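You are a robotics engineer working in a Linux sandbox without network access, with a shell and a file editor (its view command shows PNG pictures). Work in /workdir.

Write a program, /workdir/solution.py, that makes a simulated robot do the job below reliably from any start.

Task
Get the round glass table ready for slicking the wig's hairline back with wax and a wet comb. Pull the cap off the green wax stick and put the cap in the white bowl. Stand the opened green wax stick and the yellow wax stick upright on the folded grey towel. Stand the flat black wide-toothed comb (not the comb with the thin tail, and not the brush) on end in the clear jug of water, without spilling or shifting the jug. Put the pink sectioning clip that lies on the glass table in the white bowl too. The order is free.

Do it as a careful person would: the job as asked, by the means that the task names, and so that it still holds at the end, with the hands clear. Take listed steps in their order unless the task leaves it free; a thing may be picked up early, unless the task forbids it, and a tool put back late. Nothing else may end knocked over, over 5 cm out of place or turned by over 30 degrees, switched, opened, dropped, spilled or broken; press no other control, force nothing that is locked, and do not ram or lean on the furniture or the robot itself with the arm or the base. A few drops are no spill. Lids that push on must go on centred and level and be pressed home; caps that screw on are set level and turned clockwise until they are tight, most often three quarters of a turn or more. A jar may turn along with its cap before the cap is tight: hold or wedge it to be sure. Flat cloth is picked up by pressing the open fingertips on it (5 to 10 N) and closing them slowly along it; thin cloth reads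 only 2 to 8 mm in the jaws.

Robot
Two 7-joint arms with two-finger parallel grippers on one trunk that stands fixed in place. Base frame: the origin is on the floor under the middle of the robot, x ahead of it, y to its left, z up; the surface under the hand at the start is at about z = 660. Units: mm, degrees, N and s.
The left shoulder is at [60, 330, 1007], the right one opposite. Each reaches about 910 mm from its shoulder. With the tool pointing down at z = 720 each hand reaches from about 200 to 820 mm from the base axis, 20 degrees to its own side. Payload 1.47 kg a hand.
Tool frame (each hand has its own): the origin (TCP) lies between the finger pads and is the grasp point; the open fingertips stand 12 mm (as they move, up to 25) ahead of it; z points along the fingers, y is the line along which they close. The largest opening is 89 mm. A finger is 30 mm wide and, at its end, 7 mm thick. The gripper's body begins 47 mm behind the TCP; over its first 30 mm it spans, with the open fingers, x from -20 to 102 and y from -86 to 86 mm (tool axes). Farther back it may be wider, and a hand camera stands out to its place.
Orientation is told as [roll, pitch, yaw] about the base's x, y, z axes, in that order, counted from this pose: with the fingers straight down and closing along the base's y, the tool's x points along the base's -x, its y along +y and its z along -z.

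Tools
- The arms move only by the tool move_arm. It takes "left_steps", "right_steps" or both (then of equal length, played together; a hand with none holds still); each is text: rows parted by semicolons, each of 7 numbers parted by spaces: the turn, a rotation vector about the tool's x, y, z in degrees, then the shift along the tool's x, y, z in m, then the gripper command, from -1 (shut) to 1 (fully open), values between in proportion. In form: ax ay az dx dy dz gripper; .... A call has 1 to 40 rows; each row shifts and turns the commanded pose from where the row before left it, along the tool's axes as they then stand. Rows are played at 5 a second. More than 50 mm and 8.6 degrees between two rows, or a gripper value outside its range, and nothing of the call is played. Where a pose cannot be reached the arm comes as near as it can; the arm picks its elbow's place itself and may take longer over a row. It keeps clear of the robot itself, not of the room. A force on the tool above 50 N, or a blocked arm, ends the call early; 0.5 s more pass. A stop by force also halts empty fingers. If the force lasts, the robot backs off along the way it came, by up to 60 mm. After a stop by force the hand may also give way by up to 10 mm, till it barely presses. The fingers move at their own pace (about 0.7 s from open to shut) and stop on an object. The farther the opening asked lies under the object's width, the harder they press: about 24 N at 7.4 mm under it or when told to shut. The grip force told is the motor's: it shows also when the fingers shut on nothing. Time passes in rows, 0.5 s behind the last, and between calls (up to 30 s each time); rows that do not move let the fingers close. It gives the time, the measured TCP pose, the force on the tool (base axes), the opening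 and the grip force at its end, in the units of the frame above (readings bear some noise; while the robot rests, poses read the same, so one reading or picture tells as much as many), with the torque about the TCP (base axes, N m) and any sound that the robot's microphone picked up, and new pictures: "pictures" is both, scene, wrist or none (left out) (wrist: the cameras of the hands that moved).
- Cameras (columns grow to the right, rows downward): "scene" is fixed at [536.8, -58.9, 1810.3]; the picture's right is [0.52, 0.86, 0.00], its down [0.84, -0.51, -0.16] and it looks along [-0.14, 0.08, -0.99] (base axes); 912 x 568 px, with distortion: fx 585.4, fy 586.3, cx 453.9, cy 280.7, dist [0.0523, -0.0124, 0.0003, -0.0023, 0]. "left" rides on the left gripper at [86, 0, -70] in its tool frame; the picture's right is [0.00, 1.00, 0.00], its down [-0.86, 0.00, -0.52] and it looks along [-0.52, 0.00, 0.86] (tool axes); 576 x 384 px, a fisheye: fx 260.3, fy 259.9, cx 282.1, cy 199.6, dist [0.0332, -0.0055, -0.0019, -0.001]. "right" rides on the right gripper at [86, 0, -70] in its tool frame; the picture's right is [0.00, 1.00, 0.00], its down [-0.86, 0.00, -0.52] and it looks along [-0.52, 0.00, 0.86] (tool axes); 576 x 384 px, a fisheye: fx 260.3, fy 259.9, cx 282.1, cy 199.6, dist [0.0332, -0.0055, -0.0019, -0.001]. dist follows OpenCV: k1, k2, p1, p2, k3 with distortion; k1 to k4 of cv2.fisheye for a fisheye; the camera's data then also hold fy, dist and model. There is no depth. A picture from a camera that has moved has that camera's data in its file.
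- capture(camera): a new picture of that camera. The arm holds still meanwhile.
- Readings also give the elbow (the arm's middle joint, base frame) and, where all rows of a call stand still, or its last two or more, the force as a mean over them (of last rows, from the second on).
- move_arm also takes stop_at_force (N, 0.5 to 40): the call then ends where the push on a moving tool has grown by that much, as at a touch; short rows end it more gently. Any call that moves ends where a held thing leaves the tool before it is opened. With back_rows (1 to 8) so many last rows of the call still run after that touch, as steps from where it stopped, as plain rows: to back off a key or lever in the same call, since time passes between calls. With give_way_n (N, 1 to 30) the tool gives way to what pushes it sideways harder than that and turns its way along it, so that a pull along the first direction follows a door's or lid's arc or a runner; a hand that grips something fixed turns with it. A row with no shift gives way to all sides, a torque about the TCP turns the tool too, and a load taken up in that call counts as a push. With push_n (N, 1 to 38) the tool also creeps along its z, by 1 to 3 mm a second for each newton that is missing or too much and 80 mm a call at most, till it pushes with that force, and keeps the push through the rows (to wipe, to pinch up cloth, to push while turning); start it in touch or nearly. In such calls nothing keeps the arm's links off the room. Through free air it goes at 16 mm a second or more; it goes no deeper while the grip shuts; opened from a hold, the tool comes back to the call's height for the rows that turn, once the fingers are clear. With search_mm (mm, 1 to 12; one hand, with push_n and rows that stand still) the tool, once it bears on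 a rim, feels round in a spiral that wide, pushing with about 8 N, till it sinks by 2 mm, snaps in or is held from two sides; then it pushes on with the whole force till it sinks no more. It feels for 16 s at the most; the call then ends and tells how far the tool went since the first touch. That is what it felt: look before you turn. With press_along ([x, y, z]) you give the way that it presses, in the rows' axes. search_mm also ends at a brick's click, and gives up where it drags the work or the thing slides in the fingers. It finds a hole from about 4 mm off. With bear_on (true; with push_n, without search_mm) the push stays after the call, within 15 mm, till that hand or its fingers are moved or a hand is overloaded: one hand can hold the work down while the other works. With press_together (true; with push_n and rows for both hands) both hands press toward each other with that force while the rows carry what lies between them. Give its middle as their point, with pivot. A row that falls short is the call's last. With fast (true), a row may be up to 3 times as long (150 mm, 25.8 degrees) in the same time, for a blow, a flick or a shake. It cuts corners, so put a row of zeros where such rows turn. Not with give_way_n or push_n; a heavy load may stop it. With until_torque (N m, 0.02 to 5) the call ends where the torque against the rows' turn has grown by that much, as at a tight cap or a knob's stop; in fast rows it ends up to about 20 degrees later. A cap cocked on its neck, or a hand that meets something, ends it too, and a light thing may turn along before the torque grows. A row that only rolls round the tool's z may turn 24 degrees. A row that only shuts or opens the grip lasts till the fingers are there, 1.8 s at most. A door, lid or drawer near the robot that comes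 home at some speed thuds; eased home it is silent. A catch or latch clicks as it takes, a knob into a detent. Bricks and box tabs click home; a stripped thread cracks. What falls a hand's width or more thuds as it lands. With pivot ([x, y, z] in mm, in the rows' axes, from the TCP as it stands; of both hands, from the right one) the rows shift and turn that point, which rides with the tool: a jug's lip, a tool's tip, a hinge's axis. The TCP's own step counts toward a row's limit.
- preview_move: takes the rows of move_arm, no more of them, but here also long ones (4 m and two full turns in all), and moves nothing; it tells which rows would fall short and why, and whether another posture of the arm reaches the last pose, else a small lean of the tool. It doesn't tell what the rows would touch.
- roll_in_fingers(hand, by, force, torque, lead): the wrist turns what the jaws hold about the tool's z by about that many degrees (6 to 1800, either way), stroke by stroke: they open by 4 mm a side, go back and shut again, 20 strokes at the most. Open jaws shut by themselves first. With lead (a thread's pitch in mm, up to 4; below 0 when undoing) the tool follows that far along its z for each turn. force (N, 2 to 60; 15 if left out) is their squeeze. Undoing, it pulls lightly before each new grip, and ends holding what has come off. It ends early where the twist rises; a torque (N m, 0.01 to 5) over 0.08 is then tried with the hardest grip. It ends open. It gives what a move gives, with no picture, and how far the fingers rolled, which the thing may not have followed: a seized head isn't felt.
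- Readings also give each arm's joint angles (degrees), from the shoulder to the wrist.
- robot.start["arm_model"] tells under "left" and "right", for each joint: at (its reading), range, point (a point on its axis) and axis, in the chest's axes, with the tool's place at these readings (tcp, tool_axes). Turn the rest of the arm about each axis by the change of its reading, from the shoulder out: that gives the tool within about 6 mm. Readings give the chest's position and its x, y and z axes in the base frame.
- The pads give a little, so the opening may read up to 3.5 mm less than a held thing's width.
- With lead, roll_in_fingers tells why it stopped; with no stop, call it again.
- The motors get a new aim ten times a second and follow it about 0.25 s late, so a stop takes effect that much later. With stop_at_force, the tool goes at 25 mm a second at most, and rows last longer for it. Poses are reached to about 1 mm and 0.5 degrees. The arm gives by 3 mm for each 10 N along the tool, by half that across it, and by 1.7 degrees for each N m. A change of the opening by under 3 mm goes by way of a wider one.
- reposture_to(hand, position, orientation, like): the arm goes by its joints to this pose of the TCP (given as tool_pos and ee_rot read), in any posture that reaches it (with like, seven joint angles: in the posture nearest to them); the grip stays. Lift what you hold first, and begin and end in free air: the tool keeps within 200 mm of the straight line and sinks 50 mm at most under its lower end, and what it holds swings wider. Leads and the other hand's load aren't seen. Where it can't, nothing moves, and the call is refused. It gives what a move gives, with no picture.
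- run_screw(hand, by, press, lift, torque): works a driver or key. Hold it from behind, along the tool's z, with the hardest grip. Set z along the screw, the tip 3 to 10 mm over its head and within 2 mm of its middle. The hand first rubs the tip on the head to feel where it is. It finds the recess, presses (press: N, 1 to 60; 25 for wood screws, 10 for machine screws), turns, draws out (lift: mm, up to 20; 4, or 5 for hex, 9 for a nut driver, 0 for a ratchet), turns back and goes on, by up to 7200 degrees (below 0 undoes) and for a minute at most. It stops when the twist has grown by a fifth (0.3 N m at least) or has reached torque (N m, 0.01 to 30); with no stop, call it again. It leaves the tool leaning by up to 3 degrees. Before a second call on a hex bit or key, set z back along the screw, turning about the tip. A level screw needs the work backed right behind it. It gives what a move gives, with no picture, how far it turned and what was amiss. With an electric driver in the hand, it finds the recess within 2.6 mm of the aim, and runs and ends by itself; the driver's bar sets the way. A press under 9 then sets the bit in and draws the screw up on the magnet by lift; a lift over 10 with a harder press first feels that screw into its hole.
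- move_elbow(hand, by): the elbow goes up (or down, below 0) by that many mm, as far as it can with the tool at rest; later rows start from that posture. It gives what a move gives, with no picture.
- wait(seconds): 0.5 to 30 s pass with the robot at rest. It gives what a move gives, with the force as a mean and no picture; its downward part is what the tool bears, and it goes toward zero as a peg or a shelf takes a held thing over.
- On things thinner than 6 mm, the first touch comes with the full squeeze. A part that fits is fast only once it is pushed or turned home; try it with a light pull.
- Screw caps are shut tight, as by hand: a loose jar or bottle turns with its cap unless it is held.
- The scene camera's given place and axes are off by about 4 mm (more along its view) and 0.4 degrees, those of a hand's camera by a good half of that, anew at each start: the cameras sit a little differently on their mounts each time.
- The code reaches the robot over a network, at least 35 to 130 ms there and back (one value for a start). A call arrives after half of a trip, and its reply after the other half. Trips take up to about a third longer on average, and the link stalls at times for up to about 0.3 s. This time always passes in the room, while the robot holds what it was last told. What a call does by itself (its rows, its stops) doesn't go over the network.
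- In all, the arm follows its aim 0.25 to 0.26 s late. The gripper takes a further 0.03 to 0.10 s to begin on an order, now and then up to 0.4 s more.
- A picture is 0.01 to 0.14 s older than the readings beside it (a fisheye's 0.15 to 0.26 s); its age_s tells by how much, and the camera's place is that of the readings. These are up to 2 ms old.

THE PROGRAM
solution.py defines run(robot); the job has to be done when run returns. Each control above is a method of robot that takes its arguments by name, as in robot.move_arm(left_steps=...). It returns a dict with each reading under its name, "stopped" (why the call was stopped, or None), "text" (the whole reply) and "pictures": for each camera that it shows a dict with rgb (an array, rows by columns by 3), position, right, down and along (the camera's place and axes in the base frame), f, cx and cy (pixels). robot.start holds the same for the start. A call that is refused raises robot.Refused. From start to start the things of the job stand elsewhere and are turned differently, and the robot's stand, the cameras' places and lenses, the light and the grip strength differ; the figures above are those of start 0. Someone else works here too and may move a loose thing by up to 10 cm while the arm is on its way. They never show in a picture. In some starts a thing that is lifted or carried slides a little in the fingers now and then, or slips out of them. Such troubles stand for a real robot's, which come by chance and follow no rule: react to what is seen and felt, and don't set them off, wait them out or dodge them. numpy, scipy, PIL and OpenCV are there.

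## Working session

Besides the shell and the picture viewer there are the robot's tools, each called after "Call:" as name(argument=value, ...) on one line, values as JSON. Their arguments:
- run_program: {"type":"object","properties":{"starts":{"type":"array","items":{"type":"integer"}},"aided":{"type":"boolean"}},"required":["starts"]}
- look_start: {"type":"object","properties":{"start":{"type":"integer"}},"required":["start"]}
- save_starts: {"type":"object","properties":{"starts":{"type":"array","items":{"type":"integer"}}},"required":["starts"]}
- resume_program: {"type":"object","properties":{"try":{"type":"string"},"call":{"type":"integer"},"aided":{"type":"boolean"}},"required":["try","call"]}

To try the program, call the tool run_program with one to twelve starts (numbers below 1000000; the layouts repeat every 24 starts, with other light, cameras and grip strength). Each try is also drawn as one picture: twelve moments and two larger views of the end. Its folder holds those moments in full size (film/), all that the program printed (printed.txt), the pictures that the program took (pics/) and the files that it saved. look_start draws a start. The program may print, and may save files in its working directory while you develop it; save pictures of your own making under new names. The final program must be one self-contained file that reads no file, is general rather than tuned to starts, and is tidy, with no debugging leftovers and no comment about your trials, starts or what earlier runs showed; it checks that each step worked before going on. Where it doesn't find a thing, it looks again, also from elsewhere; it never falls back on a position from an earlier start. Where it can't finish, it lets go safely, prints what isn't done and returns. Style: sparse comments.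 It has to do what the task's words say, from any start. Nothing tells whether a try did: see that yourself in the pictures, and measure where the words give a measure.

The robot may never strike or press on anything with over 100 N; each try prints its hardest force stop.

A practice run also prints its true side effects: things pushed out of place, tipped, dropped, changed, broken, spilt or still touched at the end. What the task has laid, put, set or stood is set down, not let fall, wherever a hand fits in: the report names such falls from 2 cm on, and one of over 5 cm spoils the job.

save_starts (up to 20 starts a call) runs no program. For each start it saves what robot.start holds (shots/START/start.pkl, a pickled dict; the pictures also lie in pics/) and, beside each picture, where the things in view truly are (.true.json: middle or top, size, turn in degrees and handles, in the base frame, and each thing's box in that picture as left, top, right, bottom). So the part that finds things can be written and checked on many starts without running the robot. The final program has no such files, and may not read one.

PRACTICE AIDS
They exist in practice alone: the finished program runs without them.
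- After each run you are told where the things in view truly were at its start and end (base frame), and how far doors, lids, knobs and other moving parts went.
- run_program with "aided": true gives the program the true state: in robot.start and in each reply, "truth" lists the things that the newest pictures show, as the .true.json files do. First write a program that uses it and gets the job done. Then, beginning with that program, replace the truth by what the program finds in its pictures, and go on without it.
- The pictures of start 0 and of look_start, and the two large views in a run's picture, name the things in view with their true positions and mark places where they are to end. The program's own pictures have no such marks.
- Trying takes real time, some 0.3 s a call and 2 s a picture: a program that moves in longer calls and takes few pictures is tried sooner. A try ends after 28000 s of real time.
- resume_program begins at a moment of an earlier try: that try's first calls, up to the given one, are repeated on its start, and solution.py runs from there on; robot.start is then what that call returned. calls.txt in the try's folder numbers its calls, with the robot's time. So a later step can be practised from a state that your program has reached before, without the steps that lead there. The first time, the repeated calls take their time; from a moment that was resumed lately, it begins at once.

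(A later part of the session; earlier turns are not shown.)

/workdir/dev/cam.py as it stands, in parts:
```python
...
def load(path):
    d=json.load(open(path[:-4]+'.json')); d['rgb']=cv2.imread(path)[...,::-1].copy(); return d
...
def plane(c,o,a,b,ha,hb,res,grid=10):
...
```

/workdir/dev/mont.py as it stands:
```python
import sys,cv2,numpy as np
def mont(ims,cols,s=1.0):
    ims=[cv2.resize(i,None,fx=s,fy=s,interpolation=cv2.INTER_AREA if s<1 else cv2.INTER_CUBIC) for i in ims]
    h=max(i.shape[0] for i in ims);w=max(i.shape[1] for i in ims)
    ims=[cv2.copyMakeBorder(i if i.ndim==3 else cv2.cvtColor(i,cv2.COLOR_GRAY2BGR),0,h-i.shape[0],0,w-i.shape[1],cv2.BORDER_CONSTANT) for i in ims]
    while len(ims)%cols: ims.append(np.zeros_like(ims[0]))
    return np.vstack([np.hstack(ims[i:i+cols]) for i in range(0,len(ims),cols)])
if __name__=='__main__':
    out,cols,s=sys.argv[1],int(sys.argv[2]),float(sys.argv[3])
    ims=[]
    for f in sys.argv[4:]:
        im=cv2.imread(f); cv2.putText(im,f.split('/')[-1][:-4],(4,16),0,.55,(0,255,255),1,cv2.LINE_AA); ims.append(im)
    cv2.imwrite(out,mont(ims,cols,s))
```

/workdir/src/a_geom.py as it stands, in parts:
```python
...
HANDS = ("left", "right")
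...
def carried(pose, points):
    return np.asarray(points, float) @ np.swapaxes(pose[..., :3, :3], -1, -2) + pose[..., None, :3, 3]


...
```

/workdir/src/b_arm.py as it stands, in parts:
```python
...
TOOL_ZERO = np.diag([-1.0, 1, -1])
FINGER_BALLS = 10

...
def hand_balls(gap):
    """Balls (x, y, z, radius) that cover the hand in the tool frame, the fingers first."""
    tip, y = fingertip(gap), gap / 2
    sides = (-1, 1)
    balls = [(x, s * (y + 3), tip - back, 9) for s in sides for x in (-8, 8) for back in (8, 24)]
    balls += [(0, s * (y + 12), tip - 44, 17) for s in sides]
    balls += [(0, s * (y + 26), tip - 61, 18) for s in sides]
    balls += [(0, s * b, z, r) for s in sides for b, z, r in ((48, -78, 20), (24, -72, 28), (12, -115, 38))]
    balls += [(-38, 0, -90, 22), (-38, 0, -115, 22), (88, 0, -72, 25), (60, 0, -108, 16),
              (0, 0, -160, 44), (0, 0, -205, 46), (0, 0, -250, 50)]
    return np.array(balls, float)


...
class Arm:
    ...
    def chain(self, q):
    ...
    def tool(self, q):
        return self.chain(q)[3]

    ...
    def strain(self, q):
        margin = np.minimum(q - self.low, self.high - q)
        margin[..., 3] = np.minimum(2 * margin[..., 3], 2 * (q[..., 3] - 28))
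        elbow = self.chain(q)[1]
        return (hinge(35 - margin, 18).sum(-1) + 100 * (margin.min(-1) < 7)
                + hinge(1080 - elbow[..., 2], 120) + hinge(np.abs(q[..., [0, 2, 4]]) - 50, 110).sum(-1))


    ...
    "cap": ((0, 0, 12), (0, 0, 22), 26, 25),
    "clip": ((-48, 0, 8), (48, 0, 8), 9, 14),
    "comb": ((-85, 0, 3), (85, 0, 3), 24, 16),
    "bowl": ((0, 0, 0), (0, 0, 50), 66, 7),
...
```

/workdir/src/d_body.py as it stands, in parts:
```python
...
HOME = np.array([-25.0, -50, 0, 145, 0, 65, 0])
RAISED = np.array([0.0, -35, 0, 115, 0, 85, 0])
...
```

View /workdir/start0/pics/000_scene.png

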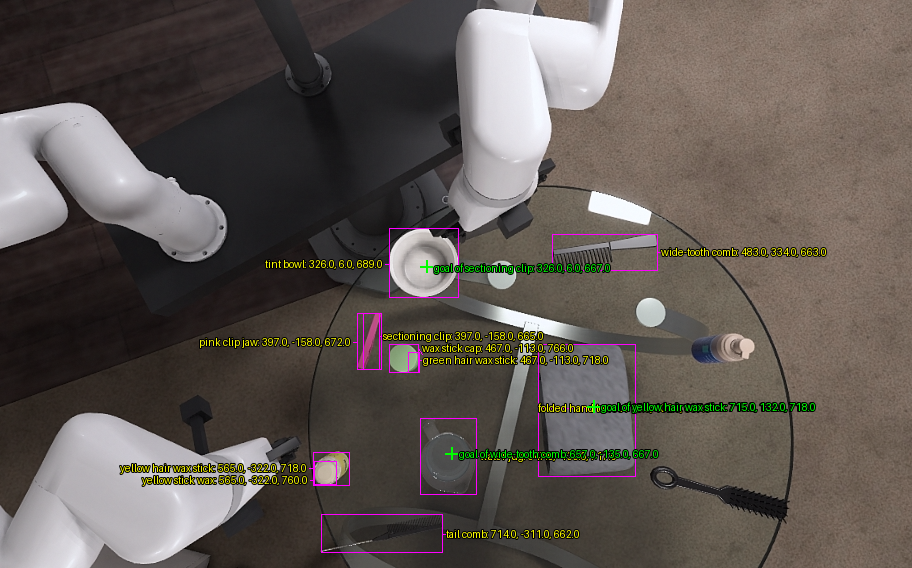

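```bash
cd /workdir; python dev/mont.py out/m.png 2 1.3 runs/007_start19/pics/024_left.png runs/007_start19/pics/026_left.png shots/0/pics/000_left.png shots/0/pics/000_right.png; python -c "
import json;print(json.dumps(json.load(open('shots/0/pics/000_scene.true.json')))[:5000])"
```

```text
{"time_s": 0.0, "things": [{"name": "green hair wax stick", "centre": [467.0, -113.0, 718.0], "size": [46.0, 46.0, 93.0], "yaw": 45.0, "tilt": 0, "foot_top_z": [672.0, 765.0], "box": [408, 352, 419, 372]}, {"name": "tint bowl", "centre": [326.0, 6.0, 689.0], "size": [132.0, 129.0, 57.0], "yaw": -144.0, "tilt": 0, "foot_top_z": [660.0, 717.0], "box": [389, 228, 458, 297]}, {"name": "folded hand towel", "centre": [715.0, 132.0, 687.0], "size": [238.0, 176.0, 55.0], "yaw": 153.0, "tilt": 0, "foot_top_z": [650.0, 723.0], "box": [538, 344, 635, 476]}, {"name": "yellow hair wax stick", "centre": [565.0, -322.0, 718.0], "size": [46.0, 46.0, 93.0], "yaw": 23.0, "tilt": 0, "foot_top_z": [672.0, 765.0], "box": [313, 452, 349, 485]}, {"name": "wide-tooth comb", "centre": [483.0, 334.0, 663.0], "size": [210.0, 46.0, 6.0], "yaw": -112.0, "tilt": 0, "foot_top_z": [660.0, 666.0], "box": [552, 234, 657, 270]}, {"name": "water jug", "centre": [647.0, -135.0, 717.0], "size": [133.0, 95.0, 115.0], "yaw": 179.0, "tilt": 0, "foot_top_z": [660.0, 775.0], "handles": [[587.0, -134.0, 723.0]], "box": [420, 418, 476, 494]}, {"name": "sectioning clip", "centre": [397.0, -158.0, 665.0], "size": [110.0, 15.0, 10.0], "yaw": 133.0, "tilt": 0, "foot_top_z": [660.0, 670.0], "box": [363, 313, 379, 369]}, {"name": "yellow stick wax", "centre": [565.0, -322.0, 760.0], "moves": "slides", "axis": [0.0, 0.0, 1.0], "now": 8.0, "shut_open": [0.0, 8.0], "box": [314, 461, 336, 484]}, {"name": "wax stick cap", "centre": [467.0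, -113.0, 766.0], "size": [49.0, 49.0, 34.0], "yaw": 45.0, "tilt": 0, "foot_top_z": [749.0, 783.0], "box": [389, 344, 418, 372]}, {"name": "yellow wax stick twist base", "centre": [565.0, -322.0, 666.0], "handles": [[565.0, -322.0, 665.0]], "moves": "turns", "axis": [0.0, 0.0, 1.0], "pivot": [565.0, -322.0, 665.0], "now": 540.0, "shut_open": [0.0, 540.0]}, {"name": "pink clip jaw", "centre": [397.0, -158.0, 672.0], "handles": [[431.0, -195.0, 681.0]], "moves": "turns", "axis": [0.73, 0.68, 0.0], "pivot": [414.0, -176.0, 670.0], "now": -0.0, "shut_open": [0.0, 28.0], "box": [357, 313, 381, 369]}, {"name": "green wax stick twist base", "centre": [467.0, -113.0, 666.0], "handles": [[467.0, -113.0, 665.0]], "moves": "turns", "axis": [0.0, 0.0, 1.0], "pivot": [467.0, -113.0, 665.0], "now": -0.0, "shut_open": [0.0, 540.0]}, {"name": "tail comb", "centre": [714.0, -311.0, 662.0], "size": [225.0, 25.0, 4.0], "yaw": 70.0, "tilt": 0, "foot_top_z": [660.0, 665.0], "box": [321, 514, 442, 552]}]}
```

View /workdir/out/m.png

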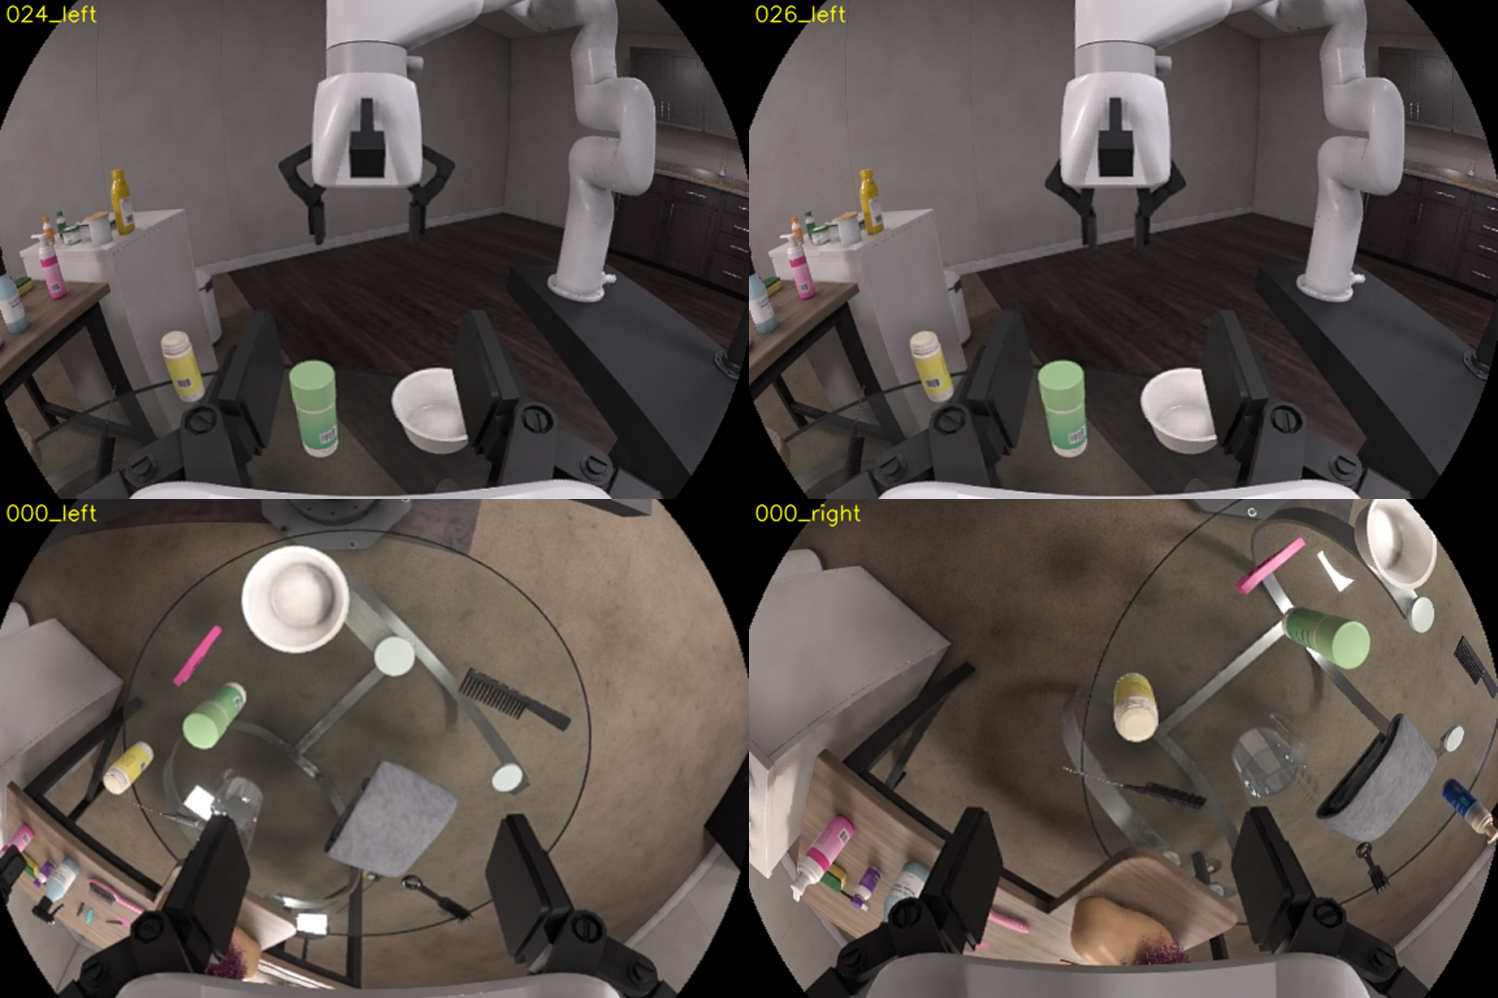

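```bash
cd /workdir; tail -8 runs/007_start19/printed.txt | cut -c1-250; cat > dev/knuck.py <<'E'
import sys; sys.path.insert(0,'dev')
from cam import *; from mont import mont
exec(''.join(open(f).read() for f in ['src/a_geom.py','src/b_arm.py']))
ims=[]
for n,g in (('024',88.8),('026',40)):
    c=load(f'runs/007_start19/pics/{n}_left.png')
    res=.4; im=plane(c,[500,-100,990],[1,0,0],[0,0,-1],110,110,res,10)
    for x,y,z,r in hand_balls(g):
        if abs(x)<10: cv2.circle(im,(int((y+110)/res),int((z+60+110)/res)),int(r/res),(0,0,255),1)
    ims.append(im)
cv2.imwrite('out/m.png',mont(ims,2))
E
python dev/knuck.py
```

```text
  TRUE wide-tooth comb {'centre': [264.0, 164.0, 663.0], 'yaw': 79.0, 'tilt': 0, 'foot_top_z': [660.0, 666.0]}
go l [452.3, 151.8, 1000.2] [0.3, -0.1, 180.0] q [25, -9, -1, 121, 0, 68, 24] F [0.1, -0.4, 0.3] gap 66.1 0.1  26.1 []
   like [ -74.   65.   72.  128.   47.   56. -135.]
jump l [500.1, 149.6, 950.1] [-178.9, 79.9, -89.0] q [-74, 66, 72, 128, 46, 56, -135] F [-1.1, -0.4, -0.1] gap 66.1 0.0  30.0 []
   like [  7.   8.  21. 115.  -3.  58. -60.]
jump r [499.4, -99.6, 929.8] [0.1, 0.0, -90.1] q [10, 7, 18, 115, -3, 58, -60] F [0.6, 0.0, 0.4] gap 88.5 0.1  31.9 []
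grip r [499.6, -100.0, 930.2] [0.0, -0.1, -90.0] q [10, 7, 18, 115, -3, 58, -60] F [0.0, 0.3, 0.3] gap 39.8 0.0  33.3 []
                                                                                                                                                                                                                                                          
```

View /workdir/out/m.png

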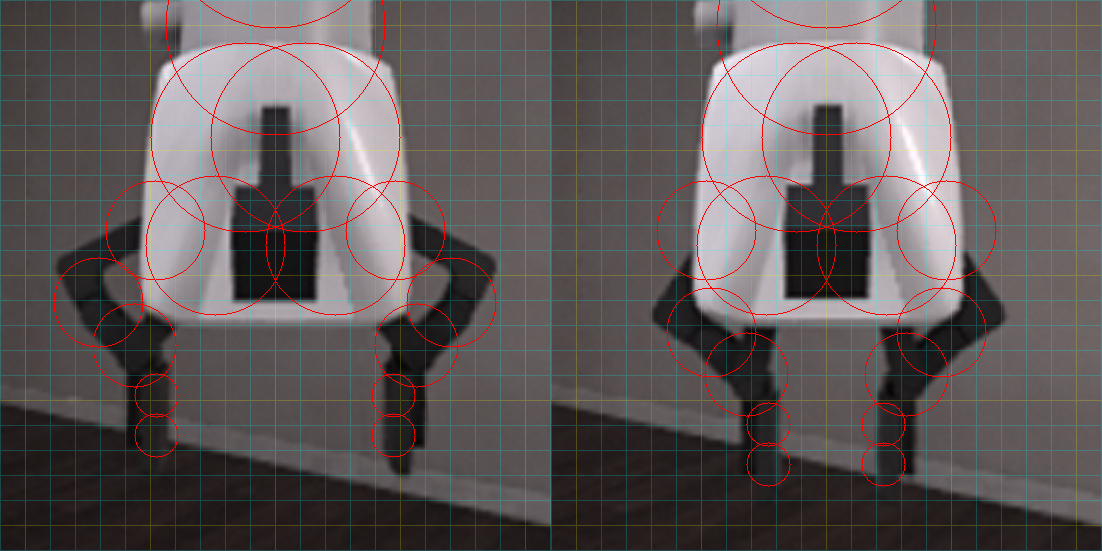

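```bash
cd /workdir; python - <<'E'
import re
s=open('src/b_arm.py').read()
s=s.replace("FINGER_BALLS = 10","FINGER_BALLS = 12")
s=s.replace("""    balls += [(0, s * (y + 12), tip - 44, 17) for s in sides]
    balls += [(0, s * (y + 26), tip - 61, 18) for s in sides]
    balls += [(0, s * b, z, r) for s in sides for b, z, r in ((48, -78, 20), (24, -72, 28), (12, -115, 38))]
""","""    balls += [(0, s * (y + 9), tip - 44, 16) for s in sides]
    balls += [(0, s * (0.76 * y + 38), tip - 62 - 0.3 * y, 15) for s in sides]
    balls += [(0, s * b, z, r) for s in sides for b, z, r in ((28, -68, 27), (13, -115, 38))]
""")
s=s.replace('''    "comb": ((-85, 0, 3), (85, 0, 3), 24, 16),''','''    "comb": ((-85, 0, 0), (85, 0, 0), 24, 16),''')
s=s.replace('''    "clip": ((-48, 0, 8), (48, 0, 8), 9, 14),''','''    "clip": ((-48, 0, 8), (48, 0, 8), 9, 14),''')
open('src/b_arm.py','w').write(s)
E
cat > dev/layouts_db.py <<'E'
import json,pickle,numpy as np
N={'green':'green hair wax stick','yellow':'yellow hair wax stick','bowl':'tint bowl','towel':'folded hand towel','comb':'wide-tooth comb','jug':'water jug','clip':'sectioning clip','cap':'wax stick cap','bottle':'foam mousse bottle'}
def truth(i):
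    T={}
    for k in (i%24,i%24+24):
        if k<40:
            for c in ['scene','left','right']:
                for t in json.load(open(f'shots/{k}/pics/000_{c}.true.json'))['things']: T.setdefault(t['name'],t)
    return T
def things(i,M):
    T=truth(i);out={}
    for n,full in N.items():
        t=T.get(full)
        if t is None and n=='bottle':
            g=T[N['green']];a=g['yaw']-45;c=np.array(g['centre'])+M['rz'](a)@[276,502,0];t={'centre':c,'yaw':0}
        c=np.array(t['centre'],float);c[2]=749 if n=='cap' else 660;y=t['yaw']
        if n=='jug': c-=10*M['rz'](y)[:,0]
        R=M['rz'](y)
        if n=='comb': R=M['rz'](y+180)@np.diag([1.,-1,-1]); c[2]=663
        out[n]=M['frame'](c,R)
    return out
E
python - <<'E'
import sys,pickle; sys.path.insert(0,'/workdir/dev')
import os; os.chdir('/workdir')
exec(''.join(open(f).read() for f in ['src/a_geom.py','src/b_arm.py','src/d_body.py']))
st=pickle.load(open('shots/0/start.pkl','rb'))
for h in HANDS:
    a=Arm(h,st)
    for q in (HOME,RAISED):
        T=a.tool(q); print(h,T[:3,3].round(),T[:3,2].round(2),T[:3,0].round(2),'cam',carried(T,[(86,0,-70)]).round(),(T[:3,:3]@[-.52,0,.86]).round(2), 'elbow',a.chain(q)[1].round())
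import json
for i in range(24):
    c=json.load(open(f'shots/{i}/pics/000_scene.json'));print(i,np.round(c['position']),np.round(c['along'],2),round(c['f']))
E
```

```text
left [ 344.  462. 1077.] [ 0.31  0.14 -0.94] [0.85 0.4  0.34] cam [[ 395.  486. 1172.]] [-0.18 -0.08 -0.99] elbow [-113.  250. 1235.]
left [ 396.  330. 1194.] [ 0.26  0.   -0.97] [ 0.97 -0.    0.26] cam [[ 461.  330. 1284.]] [-0.28  0.   -0.97] elbow [ -65.  330. 1277.]
right [ 344. -462. 1077.] [ 0.31 -0.14 -0.94] [ 0.85 -0.4   0.34] cam [[ 395. -486. 1172.]] [-0.18  0.08 -0.99] elbow [-113. -249. 1235.]
right [ 396. -330. 1194.] [ 0.26  0.   -0.97] [ 0.97 -0.    0.26] cam [[ 461. -330. 1284.]] [-0.28  0.   -0.97] elbow [ -65. -330. 1277.]
0 [ 537.  -59. 1810.] [-0.14  0.08 -0.99] 585
1 [ 434. -164. 1734.] [-0.05 -0.07 -1.  ] 674
2 [ 546. -179. 1720.] [-0.09  0.12 -0.99] 633
3 [ 792.  120. 1706.] [-0.42 -0.12 -0.9 ] 653
4 [ 776. -112. 1822.] [-0.26  0.14 -0.95] 652
5 [ 905.   62. 1769.] [-0.36  0.05 -0.93] 563
6 [ 398.   60. 1810.] [ 0.03  0.11 -0.99] 710
7 [ 544. -126. 1746.] [-0.13  0.04 -0.99] 510
8 [ 385.   67. 1805.] [-0.01 -0.32 -0.95] 642
9 [ 805. -176. 1715.] [-0.25  0.16 -0.96] 532
10 [ 888.  271. 2042.] [-0.34 -0.21 -0.92] 756
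11 [ 427.  -91. 1798.] [ 0.06  0.13 -0.99] 635
12 [ 640. -152. 1808.] [-0.13  0.14 -0.98] 683
13 [ 4.840e+02 -1.000e+00  1.744e+03] [-0.03  0.05 -1.  ] 501
14 [ 528.  -40. 1757.] [-0.09  0.05 -0.99] 469
15 [ 574.  -39. 1841.] [-0.16  0.07 -0.98] 624
16 [ 730.  102. 1774.] [-0.25 -0.11 -0.96] 518
17 [ 633.   97. 1740.] [-0.08 -0.12 -0.99] 514
18 [ 515. -261. 1726.] [-0.04  0.28 -0.96] 756
19 [ 894.  138. 1756.] [-0.35 -0.09 -0.93] 483
20 [ 480.  123. 1791.] [ 0.03 -0.1  -0.99] 622
21 [ 562.   73. 1753.] [-0.11 -0.03 -0.99] 515
22 [ 833. -196. 1701.] [-0.35  0.17 -0.92] 552
23 [ 713. -113. 1699.] [-0.26  0.13 -0.96] 540
```

```bash
cd /workdir; python - <<'E'
import sys,pickle
exec(''.join(open(f).read() for f in ['src/a_geom.py','src/b_arm.py','src/d_body.py']))
st=pickle.load(open('shots/0/start.pkl','rb'))
a=Arm('left',st)
def show(q):
    q=np.array(q,float);T=a.tool(q);c=carried(T,[(86,0,-70)])[0];al=T[:3,:3]@[-.52,0,.86];dn=T[:3,:3]@[-.86,0,-.52];rt=T[:3,1]
    out=[]
    for P in ((300,300,660),(300,-300,660),(750,300,660),(750,-300,660),(520,0,660)):
        d=np.array(P)-c;x,y,z=d@rt,d@dn,d@al;r=np.hypot(x,y);t=np.arctan2(r,z);out.append((int(282+260*t*x/r),int(200+260*t*y/r)))
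    print(q,'tcp',T[:3,3].round(),'cam',c.round(),al.round(2),'hit',(c+al*(660-c[2])/al[2]).round(),out,'strain',a.strain(q[None]).round(1))
for q in ([-25,-50,0,145,0,65,0],[-25,-50,0,145,30,65,0],[-25,-50,0,145,-30,65,0],[-35,-50,0,145,-30,55,0],[-35,-45,0,145,-30,55,20],[-35,-45,0,145,-30,55,-20],[-35,-45,0,145,-30,55,40],[-30,-45,0,145,-30,55,60],[-30,-45,0,145,-20,60,60],[-30,-45,0,145,-10,70,70],[-30,-45,0,145,-30,70,70]):show(q)
E
```

```text
[-25. -50.   0. 145.   0.  65.   0.] tcp [ 344.  462. 1077.] cam [ 395.  486. 1172.] [-0.18 -0.08 -0.99] hit [304. 444. 660.] [(342, 229), (494, 299), (423, 49), (551, 172), (478, 196)] strain [0.]
[-25. -50.   0. 145.  30.  65.   0.] tcp [ 386.  377. 1102.] cam [ 416.  445. 1184.] [ 0.05 -0.53 -0.85] hit [443. 119. 660.] [(188, 231), (358, 283), (275, 51), (405, 164), (327, 190)] strain [0.]
[-25. -50.   0. 145. -30.  65.   0.] tcp [ 305.  550. 1102.] cam [ 377.  528. 1184.] [-0.38  0.38 -0.85] hit [145. 759. 660.] [(494, 239), (620, 334), (564, 43), (691, 186), (622, 212)] strain [0.]
[-35. -50.   0. 145. -30.  55.   0.] tcp [ 300.  595. 1128.] cam [ 362.  573. 1218.] [-0.29  0.41 -0.87] hit [173. 833. 660.] [(496, 288), (603, 385), (583, 111), (683, 249), (616, 271)] strain [0.]
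[-35. -45.   0. 145. -30.  55.  20.] tcp [ 307.  600. 1097.] cam [ 358.  604. 1196.] [-0.25  0.24 -0.94] hit [215. 738. 660.] [(435, 326), (512, 438), (566, 188), (617, 340), (551, 341)] strain [0.]
[-35. -45.   0. 145. -30.  55. -20.] tcp [ 307.  600. 1097.] cam [ 383.  559. 1167.] [-0.4   0.51 -0.77] hit [117. 893. 660.] [(552, 207), (685, 281), (576, -17), (728, 106), (669, 151)] strain [0.]
[-35. -45.   0. 145. -30.  55.  40.] tcp [ 307.  600. 1097.] cam [ 334.  619. 1203.] [-0.11  0.14 -0.99] hit [276. 697. 660.] [(362, 355), (413, 476), (516, 264), (529, 410), (467, 396)] strain [0.]
[-30. -45.   0. 145. -30.  55.  60.] tcp [ 330.  578. 1097.] cam [ 330.  605. 1205.] [ 0.08  0.09 -1.  ] hit [372. 652. 660.] [(286, 358), (326, 487), (451, 298), (447, 439), (386, 416)] strain [0.]
[-30. -45.   0. 145. -20.  60.  60.] tcp [ 323.  551. 1072.] cam [ 319.  598. 1173.] [ 0.09 -0.09 -1.  ] hit [366. 551. 660.] [(269, 316), (299, 450), (440, 272), (418, 413), (363, 383)] strain [0.]
[-30. -45.   0. 145. -10.  70.  70.] tcp [ 301.  511. 1041.] cam [ 284.  578. 1128.] [ 0.13 -0.31 -0.95] hit [349. 427. 660.] [(251, 256), (243, 397), (428, 258), (363, 389), (323, 347)] strain [0.]
[-30. -45.   0. 145. -30.  70.  70.] tcp [ 271.  571. 1065.] cam [ 274.  610. 1169.] [-0.05 -0.01 -1.  ] hit [250. 602. 660.] [(298, 339), (283, 472), (469, 327), (409, 461), (368, 422)] strain [0.]
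```

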